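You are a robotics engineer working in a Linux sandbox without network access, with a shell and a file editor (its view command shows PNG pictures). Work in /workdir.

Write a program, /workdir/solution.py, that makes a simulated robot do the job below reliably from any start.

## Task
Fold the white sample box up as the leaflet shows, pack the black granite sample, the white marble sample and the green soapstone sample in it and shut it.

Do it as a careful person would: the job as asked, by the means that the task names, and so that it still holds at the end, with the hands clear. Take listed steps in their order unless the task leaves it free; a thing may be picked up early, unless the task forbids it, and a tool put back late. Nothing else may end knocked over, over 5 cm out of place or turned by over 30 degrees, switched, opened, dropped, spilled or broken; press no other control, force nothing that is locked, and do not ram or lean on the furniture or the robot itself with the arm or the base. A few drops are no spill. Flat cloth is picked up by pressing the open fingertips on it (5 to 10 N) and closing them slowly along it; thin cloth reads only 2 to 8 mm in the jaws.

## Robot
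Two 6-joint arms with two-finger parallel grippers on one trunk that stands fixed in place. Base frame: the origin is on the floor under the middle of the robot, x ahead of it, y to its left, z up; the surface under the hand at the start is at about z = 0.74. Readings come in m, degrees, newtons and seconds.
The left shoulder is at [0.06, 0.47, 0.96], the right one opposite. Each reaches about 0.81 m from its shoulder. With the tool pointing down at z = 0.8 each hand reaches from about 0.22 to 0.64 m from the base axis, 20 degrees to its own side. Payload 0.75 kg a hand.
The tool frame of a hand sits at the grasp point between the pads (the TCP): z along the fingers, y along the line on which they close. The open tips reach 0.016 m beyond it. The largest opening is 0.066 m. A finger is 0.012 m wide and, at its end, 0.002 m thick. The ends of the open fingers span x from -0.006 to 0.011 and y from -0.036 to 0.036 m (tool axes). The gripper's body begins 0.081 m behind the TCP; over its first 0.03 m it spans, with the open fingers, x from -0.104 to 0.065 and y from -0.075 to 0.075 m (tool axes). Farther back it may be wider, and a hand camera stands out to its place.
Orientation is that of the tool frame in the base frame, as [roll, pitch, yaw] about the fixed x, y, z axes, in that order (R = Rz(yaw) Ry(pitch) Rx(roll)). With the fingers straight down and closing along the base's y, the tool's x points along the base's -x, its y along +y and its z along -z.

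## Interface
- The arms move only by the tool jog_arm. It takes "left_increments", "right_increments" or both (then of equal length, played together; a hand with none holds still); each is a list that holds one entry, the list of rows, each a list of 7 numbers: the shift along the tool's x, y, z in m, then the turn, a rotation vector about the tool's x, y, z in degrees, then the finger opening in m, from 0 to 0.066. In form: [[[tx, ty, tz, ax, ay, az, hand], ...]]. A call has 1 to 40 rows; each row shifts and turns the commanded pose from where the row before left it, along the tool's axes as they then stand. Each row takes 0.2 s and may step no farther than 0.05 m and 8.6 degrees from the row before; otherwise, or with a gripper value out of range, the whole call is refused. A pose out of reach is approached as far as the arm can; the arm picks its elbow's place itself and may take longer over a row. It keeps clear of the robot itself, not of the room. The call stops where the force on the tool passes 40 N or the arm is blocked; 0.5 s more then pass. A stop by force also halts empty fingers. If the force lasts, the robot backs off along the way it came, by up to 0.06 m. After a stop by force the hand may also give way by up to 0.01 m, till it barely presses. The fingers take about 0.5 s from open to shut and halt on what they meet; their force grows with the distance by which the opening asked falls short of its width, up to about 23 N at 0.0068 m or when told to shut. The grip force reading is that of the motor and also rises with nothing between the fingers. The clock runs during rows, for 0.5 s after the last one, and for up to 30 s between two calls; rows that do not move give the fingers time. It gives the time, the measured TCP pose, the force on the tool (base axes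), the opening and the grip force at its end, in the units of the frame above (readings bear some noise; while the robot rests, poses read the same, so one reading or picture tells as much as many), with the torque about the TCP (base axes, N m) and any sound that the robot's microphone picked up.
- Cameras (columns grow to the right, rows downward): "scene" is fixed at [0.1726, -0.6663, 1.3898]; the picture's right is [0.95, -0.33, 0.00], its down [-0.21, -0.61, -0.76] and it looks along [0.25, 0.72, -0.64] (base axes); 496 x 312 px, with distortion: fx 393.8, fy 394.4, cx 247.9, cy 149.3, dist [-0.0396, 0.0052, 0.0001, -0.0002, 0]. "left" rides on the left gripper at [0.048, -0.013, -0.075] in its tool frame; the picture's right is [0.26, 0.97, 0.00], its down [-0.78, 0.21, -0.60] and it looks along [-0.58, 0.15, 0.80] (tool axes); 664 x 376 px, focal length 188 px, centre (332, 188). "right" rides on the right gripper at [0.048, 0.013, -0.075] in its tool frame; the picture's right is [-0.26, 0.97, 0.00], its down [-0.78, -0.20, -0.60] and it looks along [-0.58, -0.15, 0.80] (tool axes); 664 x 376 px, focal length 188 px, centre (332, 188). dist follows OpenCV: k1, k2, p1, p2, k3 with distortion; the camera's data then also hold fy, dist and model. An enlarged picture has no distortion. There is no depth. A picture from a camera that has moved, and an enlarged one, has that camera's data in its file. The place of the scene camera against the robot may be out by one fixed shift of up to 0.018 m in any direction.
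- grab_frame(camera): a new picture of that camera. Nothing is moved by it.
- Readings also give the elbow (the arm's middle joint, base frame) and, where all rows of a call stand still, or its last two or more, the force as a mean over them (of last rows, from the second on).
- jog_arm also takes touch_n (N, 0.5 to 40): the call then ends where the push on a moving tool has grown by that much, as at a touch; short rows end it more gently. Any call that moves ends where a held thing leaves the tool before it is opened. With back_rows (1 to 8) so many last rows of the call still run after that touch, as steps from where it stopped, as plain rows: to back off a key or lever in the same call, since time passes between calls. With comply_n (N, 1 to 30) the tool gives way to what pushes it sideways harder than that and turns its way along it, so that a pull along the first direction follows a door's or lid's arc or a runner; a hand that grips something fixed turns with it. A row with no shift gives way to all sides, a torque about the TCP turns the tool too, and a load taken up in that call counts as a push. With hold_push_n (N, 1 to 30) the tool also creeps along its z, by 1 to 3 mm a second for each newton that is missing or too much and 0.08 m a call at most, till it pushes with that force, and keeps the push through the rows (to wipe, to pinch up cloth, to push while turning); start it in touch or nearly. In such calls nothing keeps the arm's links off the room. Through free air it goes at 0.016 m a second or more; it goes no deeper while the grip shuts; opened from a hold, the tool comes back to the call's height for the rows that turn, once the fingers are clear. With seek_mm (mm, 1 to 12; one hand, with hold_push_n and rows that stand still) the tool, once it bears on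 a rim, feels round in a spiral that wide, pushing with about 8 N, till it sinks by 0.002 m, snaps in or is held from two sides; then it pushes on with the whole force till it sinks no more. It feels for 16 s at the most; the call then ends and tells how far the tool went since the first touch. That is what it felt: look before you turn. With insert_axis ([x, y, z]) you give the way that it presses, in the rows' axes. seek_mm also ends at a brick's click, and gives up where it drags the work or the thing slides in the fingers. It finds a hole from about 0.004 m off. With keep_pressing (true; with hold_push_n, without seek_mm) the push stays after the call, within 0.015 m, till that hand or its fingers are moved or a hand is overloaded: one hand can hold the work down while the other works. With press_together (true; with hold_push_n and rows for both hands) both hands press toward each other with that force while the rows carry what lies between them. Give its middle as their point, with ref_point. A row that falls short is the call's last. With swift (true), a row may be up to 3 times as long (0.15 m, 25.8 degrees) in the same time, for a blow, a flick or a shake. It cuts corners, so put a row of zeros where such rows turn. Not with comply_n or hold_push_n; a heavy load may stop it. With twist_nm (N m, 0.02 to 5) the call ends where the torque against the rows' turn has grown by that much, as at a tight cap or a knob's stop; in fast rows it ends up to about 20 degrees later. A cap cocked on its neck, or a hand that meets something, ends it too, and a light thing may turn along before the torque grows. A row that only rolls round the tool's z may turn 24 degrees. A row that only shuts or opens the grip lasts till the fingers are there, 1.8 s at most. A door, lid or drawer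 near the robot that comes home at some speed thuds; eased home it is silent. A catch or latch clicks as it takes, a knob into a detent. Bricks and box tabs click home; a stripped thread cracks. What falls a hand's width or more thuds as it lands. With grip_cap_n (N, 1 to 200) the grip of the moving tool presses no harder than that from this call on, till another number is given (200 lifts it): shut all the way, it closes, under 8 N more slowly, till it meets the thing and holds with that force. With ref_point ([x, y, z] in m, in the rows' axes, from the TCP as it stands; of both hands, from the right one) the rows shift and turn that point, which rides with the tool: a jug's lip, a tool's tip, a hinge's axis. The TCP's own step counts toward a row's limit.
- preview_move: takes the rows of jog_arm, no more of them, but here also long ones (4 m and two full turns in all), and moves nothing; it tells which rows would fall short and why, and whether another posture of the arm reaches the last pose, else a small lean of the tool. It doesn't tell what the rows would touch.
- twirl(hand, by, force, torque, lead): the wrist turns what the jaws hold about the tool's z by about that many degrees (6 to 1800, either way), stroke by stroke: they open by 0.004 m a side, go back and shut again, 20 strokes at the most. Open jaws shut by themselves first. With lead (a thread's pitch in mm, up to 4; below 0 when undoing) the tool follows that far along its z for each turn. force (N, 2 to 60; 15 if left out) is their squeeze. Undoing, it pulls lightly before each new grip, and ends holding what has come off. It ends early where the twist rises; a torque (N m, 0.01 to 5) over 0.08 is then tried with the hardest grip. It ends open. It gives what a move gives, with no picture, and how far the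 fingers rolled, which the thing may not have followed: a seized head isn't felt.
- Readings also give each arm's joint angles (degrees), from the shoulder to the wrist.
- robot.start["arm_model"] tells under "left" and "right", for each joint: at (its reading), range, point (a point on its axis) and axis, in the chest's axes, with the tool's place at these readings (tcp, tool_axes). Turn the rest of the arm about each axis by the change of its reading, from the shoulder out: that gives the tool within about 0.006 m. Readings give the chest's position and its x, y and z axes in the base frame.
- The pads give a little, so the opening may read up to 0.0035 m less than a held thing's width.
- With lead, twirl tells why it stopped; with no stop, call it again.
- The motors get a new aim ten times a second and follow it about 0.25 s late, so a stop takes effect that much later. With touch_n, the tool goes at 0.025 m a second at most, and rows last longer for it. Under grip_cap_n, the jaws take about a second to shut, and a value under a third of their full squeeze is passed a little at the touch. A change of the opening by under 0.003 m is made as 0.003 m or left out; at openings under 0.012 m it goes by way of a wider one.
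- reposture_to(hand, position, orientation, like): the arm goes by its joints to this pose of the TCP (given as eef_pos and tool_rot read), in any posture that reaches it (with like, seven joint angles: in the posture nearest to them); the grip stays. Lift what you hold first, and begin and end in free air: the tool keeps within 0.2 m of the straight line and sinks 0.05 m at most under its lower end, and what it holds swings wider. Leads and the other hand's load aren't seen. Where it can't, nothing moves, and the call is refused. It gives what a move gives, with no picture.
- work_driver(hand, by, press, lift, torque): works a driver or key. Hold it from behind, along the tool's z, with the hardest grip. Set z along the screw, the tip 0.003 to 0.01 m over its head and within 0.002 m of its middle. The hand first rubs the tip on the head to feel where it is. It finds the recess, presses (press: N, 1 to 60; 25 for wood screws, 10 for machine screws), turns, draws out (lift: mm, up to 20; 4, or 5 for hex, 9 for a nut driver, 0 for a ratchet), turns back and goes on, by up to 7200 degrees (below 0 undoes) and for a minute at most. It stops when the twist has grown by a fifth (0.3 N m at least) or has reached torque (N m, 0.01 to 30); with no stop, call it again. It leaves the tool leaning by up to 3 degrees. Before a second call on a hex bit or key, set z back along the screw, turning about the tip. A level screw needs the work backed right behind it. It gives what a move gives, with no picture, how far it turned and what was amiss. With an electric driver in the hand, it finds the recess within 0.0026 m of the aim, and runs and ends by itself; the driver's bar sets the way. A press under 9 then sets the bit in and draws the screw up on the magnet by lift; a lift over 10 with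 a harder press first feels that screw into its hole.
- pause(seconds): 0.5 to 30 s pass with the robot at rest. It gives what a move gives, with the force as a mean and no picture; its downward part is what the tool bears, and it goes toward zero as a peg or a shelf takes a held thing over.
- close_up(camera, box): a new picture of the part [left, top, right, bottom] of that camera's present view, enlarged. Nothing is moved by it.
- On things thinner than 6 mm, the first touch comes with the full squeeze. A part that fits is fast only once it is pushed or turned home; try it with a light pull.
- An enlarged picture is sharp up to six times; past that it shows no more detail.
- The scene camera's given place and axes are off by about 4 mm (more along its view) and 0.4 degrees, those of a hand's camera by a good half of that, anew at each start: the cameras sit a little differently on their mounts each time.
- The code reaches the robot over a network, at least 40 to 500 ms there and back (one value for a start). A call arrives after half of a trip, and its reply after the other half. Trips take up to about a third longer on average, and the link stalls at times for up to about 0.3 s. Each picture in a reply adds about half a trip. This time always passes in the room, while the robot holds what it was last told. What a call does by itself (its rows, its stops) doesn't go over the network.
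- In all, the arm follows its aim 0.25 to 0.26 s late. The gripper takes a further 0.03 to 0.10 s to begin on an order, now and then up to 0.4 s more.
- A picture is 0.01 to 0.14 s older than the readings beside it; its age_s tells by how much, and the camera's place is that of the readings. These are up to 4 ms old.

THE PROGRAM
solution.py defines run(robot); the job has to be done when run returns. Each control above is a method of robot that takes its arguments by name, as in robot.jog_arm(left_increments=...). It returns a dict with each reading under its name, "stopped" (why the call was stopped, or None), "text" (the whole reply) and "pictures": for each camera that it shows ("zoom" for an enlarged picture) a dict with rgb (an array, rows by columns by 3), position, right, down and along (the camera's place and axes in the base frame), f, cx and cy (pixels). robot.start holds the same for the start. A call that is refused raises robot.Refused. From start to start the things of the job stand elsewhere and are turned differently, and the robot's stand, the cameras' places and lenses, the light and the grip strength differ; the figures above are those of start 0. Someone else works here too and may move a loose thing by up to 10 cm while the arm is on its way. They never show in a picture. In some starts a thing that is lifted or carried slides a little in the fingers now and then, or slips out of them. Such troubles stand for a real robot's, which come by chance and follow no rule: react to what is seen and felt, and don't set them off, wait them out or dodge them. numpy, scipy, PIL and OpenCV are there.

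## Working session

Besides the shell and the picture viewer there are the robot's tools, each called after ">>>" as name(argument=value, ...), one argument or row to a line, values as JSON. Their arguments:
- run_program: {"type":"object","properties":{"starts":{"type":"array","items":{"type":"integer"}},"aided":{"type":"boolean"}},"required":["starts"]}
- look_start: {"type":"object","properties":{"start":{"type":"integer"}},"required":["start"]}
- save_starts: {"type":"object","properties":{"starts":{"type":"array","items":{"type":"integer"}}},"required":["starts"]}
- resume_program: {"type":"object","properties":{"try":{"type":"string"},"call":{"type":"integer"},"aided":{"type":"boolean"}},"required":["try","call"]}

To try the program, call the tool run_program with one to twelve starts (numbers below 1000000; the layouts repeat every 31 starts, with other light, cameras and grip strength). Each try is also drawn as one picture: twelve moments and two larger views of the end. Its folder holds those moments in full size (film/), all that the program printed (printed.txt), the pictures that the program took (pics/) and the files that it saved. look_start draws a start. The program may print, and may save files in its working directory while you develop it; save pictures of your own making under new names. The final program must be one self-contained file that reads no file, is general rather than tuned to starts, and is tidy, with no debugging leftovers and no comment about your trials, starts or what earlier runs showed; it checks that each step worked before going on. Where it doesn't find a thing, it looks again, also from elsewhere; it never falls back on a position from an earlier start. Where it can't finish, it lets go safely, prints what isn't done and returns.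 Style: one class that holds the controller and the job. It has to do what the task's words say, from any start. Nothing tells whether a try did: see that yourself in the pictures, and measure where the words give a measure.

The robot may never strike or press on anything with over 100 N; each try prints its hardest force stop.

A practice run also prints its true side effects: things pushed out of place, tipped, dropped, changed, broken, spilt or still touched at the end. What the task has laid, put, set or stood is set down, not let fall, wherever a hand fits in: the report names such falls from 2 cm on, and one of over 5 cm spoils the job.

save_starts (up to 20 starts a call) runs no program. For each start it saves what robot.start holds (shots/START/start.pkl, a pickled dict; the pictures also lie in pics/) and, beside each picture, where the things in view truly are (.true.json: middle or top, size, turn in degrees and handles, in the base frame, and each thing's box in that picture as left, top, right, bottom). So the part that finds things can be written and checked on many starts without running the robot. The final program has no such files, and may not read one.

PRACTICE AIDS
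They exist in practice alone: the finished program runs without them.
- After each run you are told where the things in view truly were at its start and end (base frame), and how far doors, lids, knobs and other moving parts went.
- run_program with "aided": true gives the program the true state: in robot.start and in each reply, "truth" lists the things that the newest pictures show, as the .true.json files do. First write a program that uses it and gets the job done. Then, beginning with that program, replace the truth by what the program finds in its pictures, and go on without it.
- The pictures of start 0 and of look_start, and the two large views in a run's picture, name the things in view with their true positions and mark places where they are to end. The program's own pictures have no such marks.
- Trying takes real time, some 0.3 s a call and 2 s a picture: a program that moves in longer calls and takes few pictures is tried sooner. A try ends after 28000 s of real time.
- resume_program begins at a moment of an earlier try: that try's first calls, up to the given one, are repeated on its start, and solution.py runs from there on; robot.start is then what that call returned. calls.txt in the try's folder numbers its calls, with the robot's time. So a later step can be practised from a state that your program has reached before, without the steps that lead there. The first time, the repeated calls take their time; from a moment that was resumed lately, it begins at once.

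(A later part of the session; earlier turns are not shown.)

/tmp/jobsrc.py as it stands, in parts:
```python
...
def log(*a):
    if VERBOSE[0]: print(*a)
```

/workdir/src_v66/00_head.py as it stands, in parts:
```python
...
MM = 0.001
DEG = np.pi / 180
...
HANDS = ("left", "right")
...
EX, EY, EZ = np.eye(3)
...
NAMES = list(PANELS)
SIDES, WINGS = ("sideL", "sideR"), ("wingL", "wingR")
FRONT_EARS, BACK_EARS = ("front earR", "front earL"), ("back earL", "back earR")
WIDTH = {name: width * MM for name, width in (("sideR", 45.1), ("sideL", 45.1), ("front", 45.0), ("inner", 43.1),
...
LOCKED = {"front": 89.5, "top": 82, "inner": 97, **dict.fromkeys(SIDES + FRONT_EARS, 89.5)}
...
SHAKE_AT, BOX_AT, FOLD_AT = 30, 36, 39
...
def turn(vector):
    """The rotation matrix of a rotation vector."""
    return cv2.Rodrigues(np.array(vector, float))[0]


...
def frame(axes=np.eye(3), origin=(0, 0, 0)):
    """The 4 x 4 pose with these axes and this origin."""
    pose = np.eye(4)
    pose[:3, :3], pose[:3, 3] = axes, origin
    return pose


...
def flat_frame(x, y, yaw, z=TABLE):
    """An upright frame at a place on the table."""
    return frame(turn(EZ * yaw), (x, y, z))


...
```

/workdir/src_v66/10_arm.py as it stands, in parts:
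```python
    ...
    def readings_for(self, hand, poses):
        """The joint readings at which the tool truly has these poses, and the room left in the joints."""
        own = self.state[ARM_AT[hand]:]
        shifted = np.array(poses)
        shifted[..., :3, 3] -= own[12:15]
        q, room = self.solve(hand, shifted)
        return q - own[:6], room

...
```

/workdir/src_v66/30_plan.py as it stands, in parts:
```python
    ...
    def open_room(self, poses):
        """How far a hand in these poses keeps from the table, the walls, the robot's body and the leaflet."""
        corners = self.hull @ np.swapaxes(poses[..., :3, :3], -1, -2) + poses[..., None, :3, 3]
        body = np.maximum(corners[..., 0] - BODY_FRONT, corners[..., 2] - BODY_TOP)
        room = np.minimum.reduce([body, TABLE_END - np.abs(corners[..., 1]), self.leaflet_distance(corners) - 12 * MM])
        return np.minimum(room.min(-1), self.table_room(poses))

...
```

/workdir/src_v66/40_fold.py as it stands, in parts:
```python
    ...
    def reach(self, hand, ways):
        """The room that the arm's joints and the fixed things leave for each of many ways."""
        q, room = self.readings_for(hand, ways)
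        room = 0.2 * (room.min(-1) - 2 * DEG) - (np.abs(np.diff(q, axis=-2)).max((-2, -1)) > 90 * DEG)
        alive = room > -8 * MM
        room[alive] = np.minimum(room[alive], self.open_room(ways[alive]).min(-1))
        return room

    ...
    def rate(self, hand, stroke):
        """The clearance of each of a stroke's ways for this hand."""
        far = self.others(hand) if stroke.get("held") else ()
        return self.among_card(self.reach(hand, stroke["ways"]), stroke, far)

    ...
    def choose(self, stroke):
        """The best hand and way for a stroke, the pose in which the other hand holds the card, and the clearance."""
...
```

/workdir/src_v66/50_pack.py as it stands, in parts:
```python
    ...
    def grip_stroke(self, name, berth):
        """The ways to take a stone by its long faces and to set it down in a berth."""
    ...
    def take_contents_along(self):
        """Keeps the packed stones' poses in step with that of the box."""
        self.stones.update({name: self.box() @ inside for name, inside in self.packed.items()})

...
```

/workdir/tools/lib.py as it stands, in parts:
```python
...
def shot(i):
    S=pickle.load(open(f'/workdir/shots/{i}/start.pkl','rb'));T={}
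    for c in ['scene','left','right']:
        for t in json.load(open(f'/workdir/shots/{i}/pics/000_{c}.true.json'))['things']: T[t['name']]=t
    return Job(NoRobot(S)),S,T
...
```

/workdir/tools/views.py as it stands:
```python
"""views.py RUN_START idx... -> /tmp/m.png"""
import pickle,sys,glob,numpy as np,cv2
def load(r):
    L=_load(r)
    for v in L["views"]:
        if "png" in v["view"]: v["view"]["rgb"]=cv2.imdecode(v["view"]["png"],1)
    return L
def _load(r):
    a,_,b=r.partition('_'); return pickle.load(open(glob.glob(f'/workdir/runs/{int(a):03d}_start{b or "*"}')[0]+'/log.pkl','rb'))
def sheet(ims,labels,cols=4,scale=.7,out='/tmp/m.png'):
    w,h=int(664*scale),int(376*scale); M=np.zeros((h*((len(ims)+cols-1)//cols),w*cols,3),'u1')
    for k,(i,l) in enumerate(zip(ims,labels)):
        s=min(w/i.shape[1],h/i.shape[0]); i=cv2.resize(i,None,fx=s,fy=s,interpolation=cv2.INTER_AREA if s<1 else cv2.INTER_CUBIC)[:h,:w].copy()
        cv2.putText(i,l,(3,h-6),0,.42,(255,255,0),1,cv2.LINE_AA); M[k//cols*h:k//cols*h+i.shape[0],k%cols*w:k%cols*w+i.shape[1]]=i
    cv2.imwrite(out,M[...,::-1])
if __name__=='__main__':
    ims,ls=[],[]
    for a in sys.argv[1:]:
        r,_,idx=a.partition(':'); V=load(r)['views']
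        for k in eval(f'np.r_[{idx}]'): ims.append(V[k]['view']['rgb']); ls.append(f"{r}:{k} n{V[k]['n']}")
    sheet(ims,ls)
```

```bash
cd /workdir; sed -n 260,330p src/40_fold.py; cat tools/b.py; cat tools/rv.py | head -40
```

```text
            hand, k, hold, room = self.choose(stroke)
            log("  choose", hand, k, "room %.1f" % (room / MM))
            least = -(2 + min(len(self.cramped), 3) + 3 * settled) * MM
            if room < least:
                self.cramped.append(self.state[BOX_AT:BOX_AT + 3].copy())
                if settled or "held" in stroke or not self.station([stroke]):
                    break
                continue
            holder, first, gap = OTHER[hand], stroke["ways"][k, 0], stroke["gaps"][0]
            if hold is None and "held" not in stroke:
                self.let_go()
                self.make_way(hand, stroke["ways"][k], gap)
            elif hold is not None and not (self.holding and np.allclose(hold, self.holding[1])):
                self.let_go()
                self.make_way(holder, raised(hold, 15 * MM), 0.0)
                self.travel(holder, raised(hold, 15 * MM), 0.0)
                self.hold_down(holder, [raised(hold, 2 * MM), hold], (0, 1))
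            self.travel(hand, first, gap, "held" not in stroke)
            if hold is not None and self.holding is None:
                continue
            self.doubt_box(2 * MM, 0.6 * DEG)
            view = self.take(hand)
            amiss = self.confirm(view)
            doubtful = amiss is None or {*amiss} & {*stroke["touched"]}
            if doubtful and "held" not in stroke and doubts < 1 + (amiss is None):
                doubts += 1
                self.let_go()
                self.survey(hand, moved=amiss is None)
            elif stone and not self.spot_stone(view, stone, 0.03):
                self.find_stone(stone)
            else:
                stroke = build()
                if self.rate(hand, dict(stroke, ways=stroke["ways"][k:k + 1]))[0] > least - 3 * MM:
                    return hand, stroke["ways"][k], stroke
        raise Upset("the hands have no room to work on the box")

    # ---------------------------------------------------------------- raising panels

    @staticmethod
    def straddle(flat, points, rolls, leans, flip, offsets):
        """Poses of a hand that closes across a crease, with the lowest corner of one fingertip at these points.

        The hand rolls over the parent panel and leans along the crease (degrees); offsets lead outward from the
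        middle of the hand to that fingertip.
        """
        rolls, leans = np.broadcast_arrays(rolls, leans)
        axes = Rotation.from_euler("xy", np.c_[leans, -rolls], degrees=True).as_matrix()
        axes = axes @ np.c_[flip * EY, flip * EX, -EZ]
        corner = TIP + np.outer(4.5 * MM * np.clip(-axes[:, 2, 0] * 8, -1, 1), EX) + np.outer(flip * offsets, EY)
        return flat @ Job.poses_at(np.array(points), axes, corner)

    def pinch_stroke(self, name):
        """One fingertip stands on the parent panel, the other presses on the free edge, and the hand rolls over."""
        flat, width = self.crease(name, {name: 0.0}), WIDTH[name]
        inside = OPEN - 4.5 * MM - width
        rolls = np.r_[-4.2, -4.2, -2.8, 1, 5, 10, 15, 21, 27, [33] * (name == "inner")]
        lever = inside * np.sin(rolls * DEG)
        gaps = inside * np.cos(rolls * DEG) + np.sqrt(width ** 2 - lever ** 2)
        angles = np.maximum(rolls + np.arcsin(lever / width) / DEG, 0)
        gaps[:3] = OPEN
        ways, cost = [], []
        for along, lean, flip, upright in itertools.product(ALONG[name], range(-40, 41, 8), (1, -1), (0, 0.5)):
            points = np.tile([-inside, along * MM, CARD / 2], (len(rolls), 1))
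            points[0, 2] += 0.025
            way = self.straddle(flat, points, rolls, lean * (1 - upright * rolls.clip(0) / rolls[-1]), flip, -gaps / 2)
            ways.append(np.r_[way, [raised(way[-1], 0.03)]])
            cost.append((0.08 * abs(lean) + 0.02 * abs(along - ALONG[name][0]) + 3 * upright) * MM)
        return dict(ways=np.array(ways), cost=np.array(cost), gaps=np.r_[gaps, OPEN], touched=(name,),
                    folds=[{name: angle} for angle in np.r_[angles, angles[-1] / 2]], out=flat[:3, 0],
                    holds=self.holds_for(name))

"""b.py [fix] [last=N] [RUN_START:mark ...]: builds solution.py with logging, optionally resuming at marks."""
import sys,glob,pickle,base64,py_compile
src="".join(open(f).read() for f in sorted(glob.glob('/workdir/src/*.py')))
res=[]; last=([int(x[5:]) for x in sys.argv if x.startswith('last=')]+[9])[0]
for a in [x for x in sys.argv[1:] if ':' in x]:
    a,m=a.split(':'); r,_,st=a.partition('_'); d=glob.glob(f'/workdir/runs/{int(r):03d}_start{st or "*"}')[0]
    n,b=pickle.load(open(d+'/log.pkl','rb'))['marks'][m]
    res.append((n,base64.b64encode(b).decode())); print('resume',d,'call',n)
open('/workdir/solution.py','w').write(src+open('/workdir/tools/dev.py').read()+f"\nFIX = {'fix' in sys.argv}\nLAST = {last}\nRESUME = {res!r}\n")
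py_compile.compile('/workdir/solution.py',doraise=True)
"""rv.py RUN_START:idx,... [cols=N] [scale=S] [q]: replays the fit of logged views and draws it"""
import sys; sys.path.insert(0,'/workdir/tools')
from lib import *
_L={}
def job_at(r,k):
    if r not in _L: _L.clear(); _L[r]=load(r); L=_L[r]; L['job']=Job(NoRobot(L['start'])) if 'arm_model' in L['start'] else shot(0)[0]; L['job'].wood=L['wood']
    L=_L[r]; j=L['job']; v=L['views'][k]; j.stones,j.leaflet,j.packed=dict(v['stones']),v['leaflet'],{}
    j.clicks=v.get('clicks',0)
    return j,old(j,v),v
def errs(j,v,least=2.5):
    t=v['box']; e=np.r_[(j.state[BOX_AT:BOX_AT+2]-t[0][:2])/MM,(j.state[BOX_AT+2]/DEG-t[1]+180)%360-180] if t else None
    return e,{n:round(j.fold(n)-a) for n,a in v['truth'].items() if abs(j.fold(n)-a)>least}
def replay(r,k):
    j,view,v=job_at(r,k); out={}
    obs=Job.observe
    def spy(view,*a): out['sf']=obs(j,view,*a); out['state']=j.state.copy(); return out['sf']
    j.observe=spy
    if 'fit' in v:
        st,cov,oc,a=v['fit']; j.state,j.cov=st.copy(),cov.astype(float); ok=j.fit_box(view,oc,*a)
    else: ok=j.confirm(view)
    out['ok']=ok
    del j.observe
    j.state=out.get('state',j.state)
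    return j,view,v,ok,out.get('sf')
def picture(j,view,v,sf):
    im=cv2.resize(v['view']['rgb'],None,fx=2,fy=2,interpolation=cv2.INTER_CUBIC); px=j.box_points(view,visible_only=False)[0]
    for p,s,f in zip(px,*sf):
        if s: cv2.circle(im,tuple(np.round((p*2+.5)*8).astype(int)),14,(0,200,0) if f else (255,0,0),-1,cv2.LINE_AA,3)
    return im
if __name__=='__main__':
    o=dict(a.split('=') for a in sys.argv[1:] if '=' in a); ims,ls=[],[]
    for a in sys.argv[1:]:
        if ':' not in a: continue
        r,_,idx=a.partition(':')
        for k in eval(f'np.r_[{idx}]'):
            j,view,v,ok,sf=replay(r,k); print(r,k,'fit' if 'fit' in v else 'confirm',ok,(sf[0]&sf[1]).sum(),sf[0].sum(),*errs(j,v))
            ims.append(picture(j,view,v,sf)); ls.append(f'{r}:{k}')
    sheet(ims,ls,int(o.get('cols',2)),float(o.get('scale',1.2)))
```

```bash
cd /workdir; python3 - <<'E'
from PIL import Image, ImageDraw
n=['447_right','451_right','454_right','464_left','467_right','471_right','473_right','475_left','484_left','486_left','494_left','781_left']
W,H=442,250
m=Image.new('RGB',(W*3,H*4))
for k,x in enumerate(n):
    i=Image.open(f'runs/066_start179/pics/{x}.png').convert('RGB').resize((W,H)); ImageDraw.Draw(i).text((3,3),x,fill='yellow'); m.paste(i,(k%3*W,k//3*H))
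m.save('/tmp/m.png')
E
```

```text
(no output)
```

View /tmp/m.png

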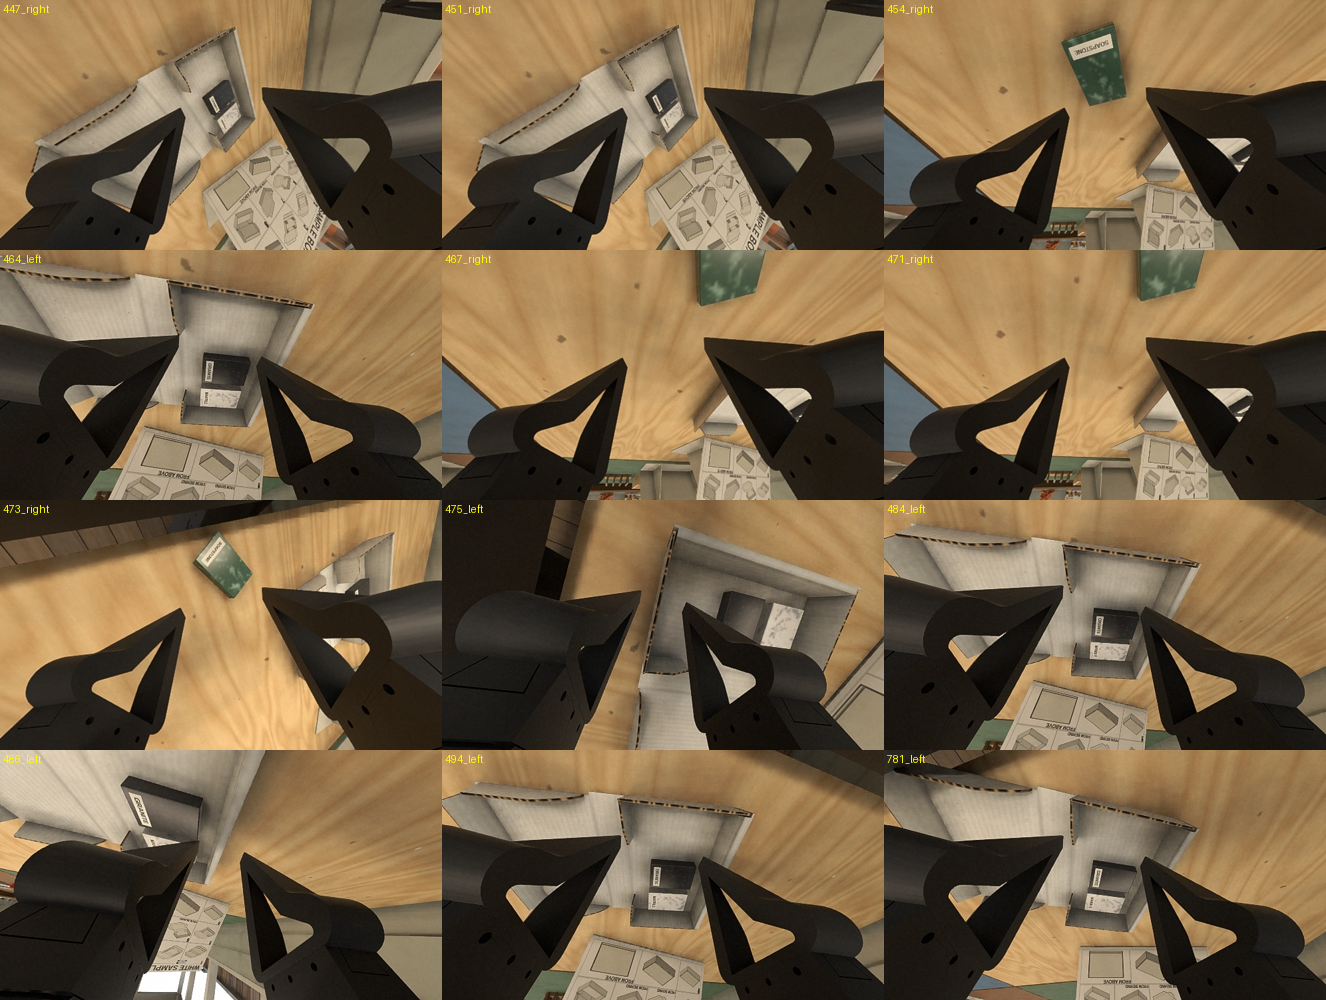

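```bash
cd /workdir; cat tools/lib.py | cut -c1-200; cat tools/dev.py | cut -c1-220
```

```text
"""offline harness: the Job class without a robot"""
import glob,pickle,json,sys,time,numpy as np
sys.path.insert(0,'/workdir/tools')
from views import load,sheet
src="".join(open(f).read() for f in sorted(glob.glob('/workdir/src/*.py')))
open('/tmp/jobsrc.py','w').write(src+"\nVERBOSE=[0]\ndef log(*a):\n    if VERBOSE[0]: print(*a)\n")
sys.path.insert(0,'/tmp')
from jobsrc import *
np.set_printoptions(precision=1, suppress=True, linewidth=200)
class NoRobot:
    def __init__(s,start): s.start=start
def shot(i):
    S=pickle.load(open(f'/workdir/shots/{i}/start.pkl','rb'));T={}
    for c in ['scene','left','right']:
        for t in json.load(open(f'/workdir/shots/{i}/pics/000_{c}.true.json'))['things']: T[t['name']]=t
    return Job(NoRobot(S)),S,T
def overlay(rgb,*masks):
    im=rgb.copy()
    for m,c in zip(masks,((255,0,0),(0,255,0),(0,120,255),(255,0,255),(255,255,0),(0,255,255))):
        m=m.astype('u1'); im[(m-cv2.erode(m,np.ones((3,3),'u1')))>0]=c
    return im
def ev(e): return np.repeat((np.clip(e,-1,1)*127+128).astype('u1')[...,None],3,2)
def old(j,v):
    """puts a job in the state of a logged view; returns the prepared view"""
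    st,cov=v['state'],v['cov']
    if len(st)!=STATE_SIZE: k=np.r_[0:30,36:len(st)]; st,cov=st[k],cov[np.ix_(k,k)]
    j.state,j.cov,j.joints=st.copy(),cov.copy(),dict(v['joints']); j.reply={h+'_finger_gap':g for h,g in v['gaps'].items()}
    h=v['view'].get('camera') or v['view']['hand']; j.seen_at=dict(j.joints)
    return j.prepare(h,v['view'])


import pickle
np.set_printoptions(precision=1, suppress=True, linewidth=200)
SHORT = {"front": "front wall", "top": "wall top", "inner": "inner wall", "back": "back wall", "lid": "lid", "flap": "lid flap"}
for _e, _w in (("R", "right"), ("L", "left")):
    SHORT.update({"side" + _e: _w + " side", "front ear" + _e: _w + " front ear", "back ear" + _e: _w + " back ear", "wing" + _e: _w + " lid wing"})


LOG = open("log.txt", "w")
def log(*a): print(*a, file=LOG, flush=True)


class Spy:
    def __init__(s, robot):
        s.r, s.start, s.Refused, s.n, s.truth, s.job, s.last = robot, robot.start, robot.Refused, 0, {}, None, {}
        s.rec = []; s.keep(robot.start)
    def keep(s, r):
        s.fresh = set()
        for t in r.get("truth") or []:
            s.truth[t["name"]] = t; s.fresh.add(t["name"])
        if "t" in r: s.t = r["t"]
    def __getattr__(s, name):
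        def call(**k):
            r = getattr(s.r, name)(**k); s.n += 1; s.keep(r)
            import sys
            f, who = sys._getframe(1), []
            while f and len(who) < 2:
                if f.f_code.co_name not in ("play", "move_both", "move", "sweep_through", "take", "run", "<module>", "<dictcomp>", "<listcomp>"): who.append((f.f_code.co_name, f.f_lineno))
                f = f.f_back
            o = f"{s.n} t{s.t:.0f} " + (f"{who[1][0]}:{who[1][1]} {who[0][0]}" if len(who) > 1 else "")
            j = s.job
            for h in HANDS:
                if h + "_increments" in k and j is not None:
                    back = np.linalg.inv(j.box()); q = j.solve(h, j.read_pose(r, h))[0]
                    tip = carry(back @ j.true_chain(h, q)[0], TIP); want = carry(back @ j.true_chain(h, j.goal[h])[0], TIP)
                    s.rec.append(dict(n=s.n, h=h, q=q, cmd=j.solve(h, j.command[h])[0], goal=j.goal[h].copy(), load=j.load[h].copy(), head=j.heading[h].copy(), band=j.band[h].copy(), F=r[h + "_wrist_force"], M=r[h + "_mo
                    fm = lambda v: ",".join("%.0f" % x for x in v)
                    o += f" {h[0].upper()} tip {fm(tip / MM)} miss {fm((tip - want) / MM)} F {fm(back[:3, :3] @ r[h + '_wrist_force'])} g{r[h + '_finger_gap'] / MM:.1f}"
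            if "camera" in k: o += " " + k["camera"]
            now = {n: s.truth["white sample box " + w]["now"] for n, w in SHORT.items() if "white sample box " + w in s.fresh}
            o += "".join(f" {n}={v:.1f}" for n, v in now.items() if abs(v - s.last.get(n, 0)) > .8)
            s.last.update({n: v for n, v in now.items() if abs(v - s.last.get(n, 0)) > .8})
            b = s.truth.get("white sample box")
            if b and (b["centre"][:2], b["yaw"], b["tilt"]) != s.last.get("box"):
                s.last["box"] = (b["centre"][:2], b["yaw"], b["tilt"]); o += f" box {b['centre'][0] * 1e3:.0f},{b['centre'][1] * 1e3:.0f},{b['yaw'] % 360:.0f}" + (f" tilt{b['tilt']}" if b["tilt"] else "")
            extra = [l for l in r["text"].split("\n") if l and l != "taken" and not l.startswith(("left_", "right_", "chest", "t:", "stops so far", "left joints", "right joints"))]
            log(o, ("!! " + " | ".join(extra)[:200]) if extra else "")
            return r
        return call


class Dev(Job):
    SKIP = ("robot", "views", "reply", "marks", "edges", "skin", "corners", "blind")
    def __init__(s, robot):
        s.views, s.marks, s.stage = [], {}, 0
        super().__init__(Spy(robot)); s.robot.job = s
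    def true_folds(s):
        return {n: s.robot.truth["white sample box " + w]["now"] for n, w in SHORT.items() if "white sample box " + w in s.robot.fresh}
    def true_box(s):
        b = s.robot.truth.get("white sample box")
        return b and (b["centre"], b["yaw"], b["tilt"])
    def take(s, hand):
        p = s.robot.grab_frame(camera=hand)["pictures"][hand]
        import cv2
        s.views.append(dict(n=s.robot.n, view=dict({k: v for k, v in p.items() if k != "rgb"}, hand=hand, png=cv2.imencode(".png", p["rgb"])[1]), state=s.state.copy(), cov=s.cov.astype("f4"), truth=s.true_folds(), box=s.
        return s.prepare(hand, p)
    def errors(s):
        t = s.true_box()
        if not t: return np.zeros(3), {}
        e = np.r_[(s.state[BOX_AT:BOX_AT + 2] - t[0][:2]) / MM, (s.state[BOX_AT + 2] / DEG - t[1] + 180) % 360 - 180]
        return e, {n: round(s.fold(n) - a) for n, a in s.true_folds().items() if abs(s.fold(n) - a) > 2.5}
    def observe(s, v, *a):
        a, b = super().observe(v, *a)
        log("   seen %d/%d" % ((a & b).sum(), a.sum()), "v%d" % (len(s.views) - 1), *s.errors())
        return a, b
    def fit_box(s, view, outcomes=({},), *a, **k):
        s.views[-1].setdefault("fit", (s.state.copy(), s.cov.astype("f4"), outcomes, a))
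        return super().fit_box(view, outcomes, *a, **k)
    def spot_stone(s, view, name, within=None):
        ok = super().spot_stone(view, name, within); t = s.robot.truth.get(STONES[name])
        if t and ok: p = s.stones[name]; log("     stone err", (p[:3, 3] - t["centre"]) / MM, round((np.arctan2(p[1, 0], p[0, 0]) / DEG - t["yaw"]) % 180 - 90))
        return ok
    def survey(s, hand, *o, **k):
        super().survey(hand, *o, **k)
        e, f = s.errors(); f = {n: d for n, d in f.items() if abs(d) > 8 and not (n in FRONT_EARS and s.fold("top") > 30) and not (n in ("top", "inner") and abs(f.get("top", 0) + f.get("inner", 0)) < 8)}
        if FIX and (f or np.hypot(*e[:2]) > 15):
            log("FIX", e, f); print("FIX", s.robot.n, e, f)
            for n in f: s.expect(n, s.true_folds()[n], 1)
            if np.hypot(*e[:2]) > 15: s.state[BOX_AT:BOX_AT + 3] -= e * (MM, MM, DEG); s.doubt_box(.002, .01)
        log("   folds", {n: round(s.fold(n)) for n in NAMES if abs(s.fold(n)) > 2})
    def work(s, *tasks):
        def marked(step):
            def go(tries):
                s.note(s.robot.pause(seconds=.5)); s.mark(); return step(tries)
            return go
        super().work(*[(a, b, marked(c)) for a, b, c in tasks])
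    def mark(s):
        import zlib
        s.marks[str(s.robot.n)] = (s.robot.n, zlib.compress(pickle.dumps({k: v for k, v in s.__dict__.items() if k not in s.SKIP}))); log("MARK", s.robot.n)
    def stages(s):
        def staged(k, f):
            def go(): s.stage = k; f()
            return go
        return [(w, staged(k, f)) for k, (w, f) in enumerate(super().stages())][s.stage:LAST if s.robot.start["t"] > 1 or not RESUME else 9]
    def dump(s):
        pickle.dump(dict(start={k: v for k, v in s.robot.start.items()}, views=s.views, rec=s.robot.rec, marks=s.marks, wood=s.wood), open("log.pkl", "wb"))


def run(robot, kind=Dev):
    import base64, zlib, time
    if RESUME and robot.start["t"] > 1:
        job = kind.__new__(kind)
        saved = [(n, pickle.loads(zlib.decompress(base64.b64decode(b)))) for n, b in RESUME]
        n, d = min(saved, key=lambda e: sum(np.abs(Job.read_pose(robot.start, h) - e[1]["command"][h]).sum() for h in HANDS))
        job.cramped, job.dice, job.whim = [], np.random.default_rng(0), 0.; job.__dict__.update(d)
        job.robot, job.views, job.marks, job.edges, job.skin, job.corners = Spy(robot), [], {}, job.model_edges(), job.model_skin(), job.model_corners()
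        job.robot.n, job.reply, job.robot.job = n, robot.start, job
        job.blind = {h: job.finger_mask(dict(hand=h, grey=np.zeros((376, 664)), focal=188., centre=np.array([331.5, 187.5]))) for h in HANDS}
    else:
        job = kind(robot)
    try:
        job.run()
        job.robot.pause(seconds=5); job.robot.grab_frame(camera="scene"); log("END", job.true_folds(), "cpu %.0f" % time.process_time())
    finally:
        job.dump()
    return job
```

```bash
cd /workdir; cat > /tmp/g179.py <<'E'
import sys; sys.path.insert(0,'/workdir/tools')
from lib import *
j,S,T=shot(24)
def setbox(x,y,yaw):
    j.state[BOX_AT:BOX_AT+3]=x,y,yaw*DEG
    j.take_contents_along()
j.clicks=2
for n,a in {**LOCKED,'back earL':93,'back earR':93,'wingL':100,'wingR':100,'flap':74}.items(): j.state[FOLD_AT+NAMES.index(n)]=a*DEG
j.packed={'black':frame(turn(EZ*np.pi/2),(0,0,0.012)),'white':frame(turn(EZ*np.pi/2),(-0.062,0,0.012))}
j.first_x=0.364
for yaw in (-60,):
  j.stones={'green':flat_frame(0.239,-0.302,yaw*DEG,0.749)}
  for b in ((0.372,0.063,154),(0.40,0.05,180),(0.38,0,190)):
    setbox(*b)
    st=j.grip_stroke('green',62)
    for h in HANDS:
        w=st['ways']
        print(b,h,'reach pick',(j.reach(h,w[:,:3]).max()/MM).round(1),'reach place',(j.reach(h,w[:,3:]).max()/MM).round(1),'all',(j.reach(h,w).max()/MM).round(1),'rate',(j.rate(h,st).max()/MM).round(1))
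    print(j.choose(st)[3]/MM)
w=st['ways']
for k in range(0,len(w),6):
    q,r=j.readings_for('right',w[k]); print(k,(r/DEG),j.open_room(w[k])/MM)
E
python3 /tmp/g179.py
```

```text
(0.372, 0.063, 154) left reach pick -48.9 reach place 42.0 all -48.9 rate -48.9
(0.372, 0.063, 154) right reach pick 9.2 reach place 35.2 all -938.3 rate -938.3
-48.869219055841235
(0.4, 0.05, 180) left reach pick -48.9 reach place 42.0 all -48.9 rate -48.9
(0.4, 0.05, 180) right reach pick 9.2 reach place 39.0 all 9.2 rate -3.4
-3.8897242872892313
(0.38, 0, 190) left reach pick -48.9 reach place 42.0 all -48.9 rate -48.9
(0.38, 0, 190) right reach pick 9.2 reach place 42.0 all 9.2 rate -3.4
-3.8897242872892313
0 [ 22.6  15.3  23.8 -12.  -12.5 -12. ] [-25.9 -50.3 -25.9  43.1  20.4  43.1]
6 [ 48.5  39.8  48.6 -12.  -13.  -12. ] [-43.7 -59.1 -37.5  43.2  17.5  43.2]
12 [ 28.   19.9  29.3 -12.  -12.  -12. ] [-23.5 -46.1 -18.7  45.1  25.9  45.1]
18 [ 45.5  36.1  45.8 -12.  -12.  -12. ] [-25.7 -45.7 -18.7  45.2  25.9  45.2]
24 [35.2 26.5 36.4  6.4  1.1  5.9] [-20.8 -41.3 -11.4  49.5  30.8  47.4]
30 [39.7 28.8 41.7 -2.6 -3.4 -0.9] [-20.8 -40.9 -11.4  49.7  30.8  47.6]
36 [33.9 21.6 36.1 16.2 10.4 15.5] [-15.  -35.9  -5.7  51.4  35.2  50.2]
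42 [34.  21.8 36.1 13.7  8.  13.1] [-15.  -35.4  -5.7  51.6  35.2  50.5]
48 [29.1 15.3 31.4 22.9 16.8 22.2] [ -9.5 -30.   -3.2  53.5  39.   53.5]
54 [29.2 15.6 31.5 21.1 15.  20.4] [ -9.5 -29.5  -3.2  53.6  39.   53.6]
60 [25.8 11.2 28.3 28.2 21.7 27.4] [ -5.  -23.7  -0.5  55.7  42.   55.7]
66 [25.9 11.4 28.4 26.8 20.3 26. ] [ -5.  -23.2  -0.5  55.8  42.   55.8]
72 [24.9 10.7 27.4 32.4 25.4 31.5] [ -1.7 -17.2   2.3  57.9  39.   57.9]
78 [25.  10.8 27.4 31.3 24.4 30.4] [ -1.7 -16.7   2.3  58.1  39.   58.1]
84 [26.6 14.1 28.9 35.6 28.  34.6] [  0.5 -10.5   5.3  60.2  35.2  60.2]
90 [26.7 14.1 28.9 34.7 27.3 33.8] [  0.5 -10.    5.3  60.4  35.2  60.4]
96 [30.5 19.8 32.5 30.3 22.3 29.1] [ 2.8 -3.9  8.4 62.5 30.8 62.5]
102 [30.5 19.8 32.5 31.2 23.2 30. ] [ 2.8 -3.4  8.4 62.7 30.8 62.7]
108 [35.2 26.6 35.5 25.3 18.9 24.2] [ 7.3  2.6 11.  64.8 25.9 64.8]
114 [35.  21.1 35.3 25.9 19.4 24.8] [ 7.3  3.  11.  64.9 25.9 64.9]
120 [36.4 33.7 36.5 23.7 19.9 23. ] [11.7  8.8 11.7 67.  17.5 67. ]
126 [27.1 13.3 29.3 23.9 19.9 23.2] [11.7  9.2 11.7 67.1 20.4 67.1]
```

```bash
cd /workdir; ls runs/066_start179/film; python3 - <<'E'
from PIL import Image
import glob
f=sorted(glob.glob('/workdir/runs/066_start179/film/*.png'))
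a=Image.open(f[11]).convert('RGB'); print(a.size,f[11])
w,h=a.size
a=a.crop((int(w*.3),int(h*.15),int(w*.8),int(h*.8))).resize((640,int(640*.65*h/(.5*w))))
b=Image.open('/workdir/runs/066_start179/pics/781_left.png').convert('RGB')
m=Image.new('RGB',(640+664,max(a.size[1],376))); m.paste(a,(0,0)); m.paste(b,(640,0)); m.save('/tmp/m.png')
E
grep -h "stone err\|black granite\|moved" runs/065_start*/log.txt | head -0; python3 - <<'E'
import sys; sys.path.insert(0,'/workdir/tools')
import pickle,glob,numpy as np
for d in sorted(glob.glob('/workdir/runs/06[125]_start*')):
    try: L=pickle.load(open(d+'/log.pkl','rb'))
    except Exception as e: continue
    out=[]
    for n in ('black','white','green'):
        P=[v['stones'][n][:2,3] for v in L['views'][6:] if n in v['stones'] and abs(v['stones'][n][2,3]-.749)<.002]
        P=np.array(P)
        if len(P):
            j=np.flatnonzero(np.linalg.norm(np.diff(P,axis=0),axis=1)>.025)
            out+=[f"{n} {P[k].round(2)}->{P[k+1].round(2)}" for k in j]
    print(d[-12:],out)
E
```

```text
00_0s.png
01_58s.png
02_102s.png
03_173s.png
04_286s.png
05_414s.png
06_640s.png
07_837s.png
08_1036s.png
09_1283s.png
10_1506s.png
11_1830s.png
(640, 400) /workdir/runs/066_start179/film/11_1830s.png
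/061_start62 []
/061_start64 ['black [0.5  0.29]->[0.57 0.27]']
/061_start65 []
/061_start66 ['green [ 0.33 -0.23]->[ 0.36 -0.31]']
/061_start71 []
/061_start77 []
/061_start86 []
/061_start88 ['white [0.52 0.35]->[0.45 0.32]']
/061_start91 []
062_start100 []
062_start101 []
062_start103 []
062_start107 []
062_start113 []
062_start114 []
062_start123 []
/062_start63 []
/062_start77 []
/062_start96 []
065_start124 []
065_start125 []
065_start126 []
065_start128 ['green [ 0.33 -0.23]->[ 0.36 -0.31]']
065_start129 []
065_start130 []
065_start133 []
065_start135 []
065_start136 []
065_start137 []
065_start138 []
065_start144 []
```

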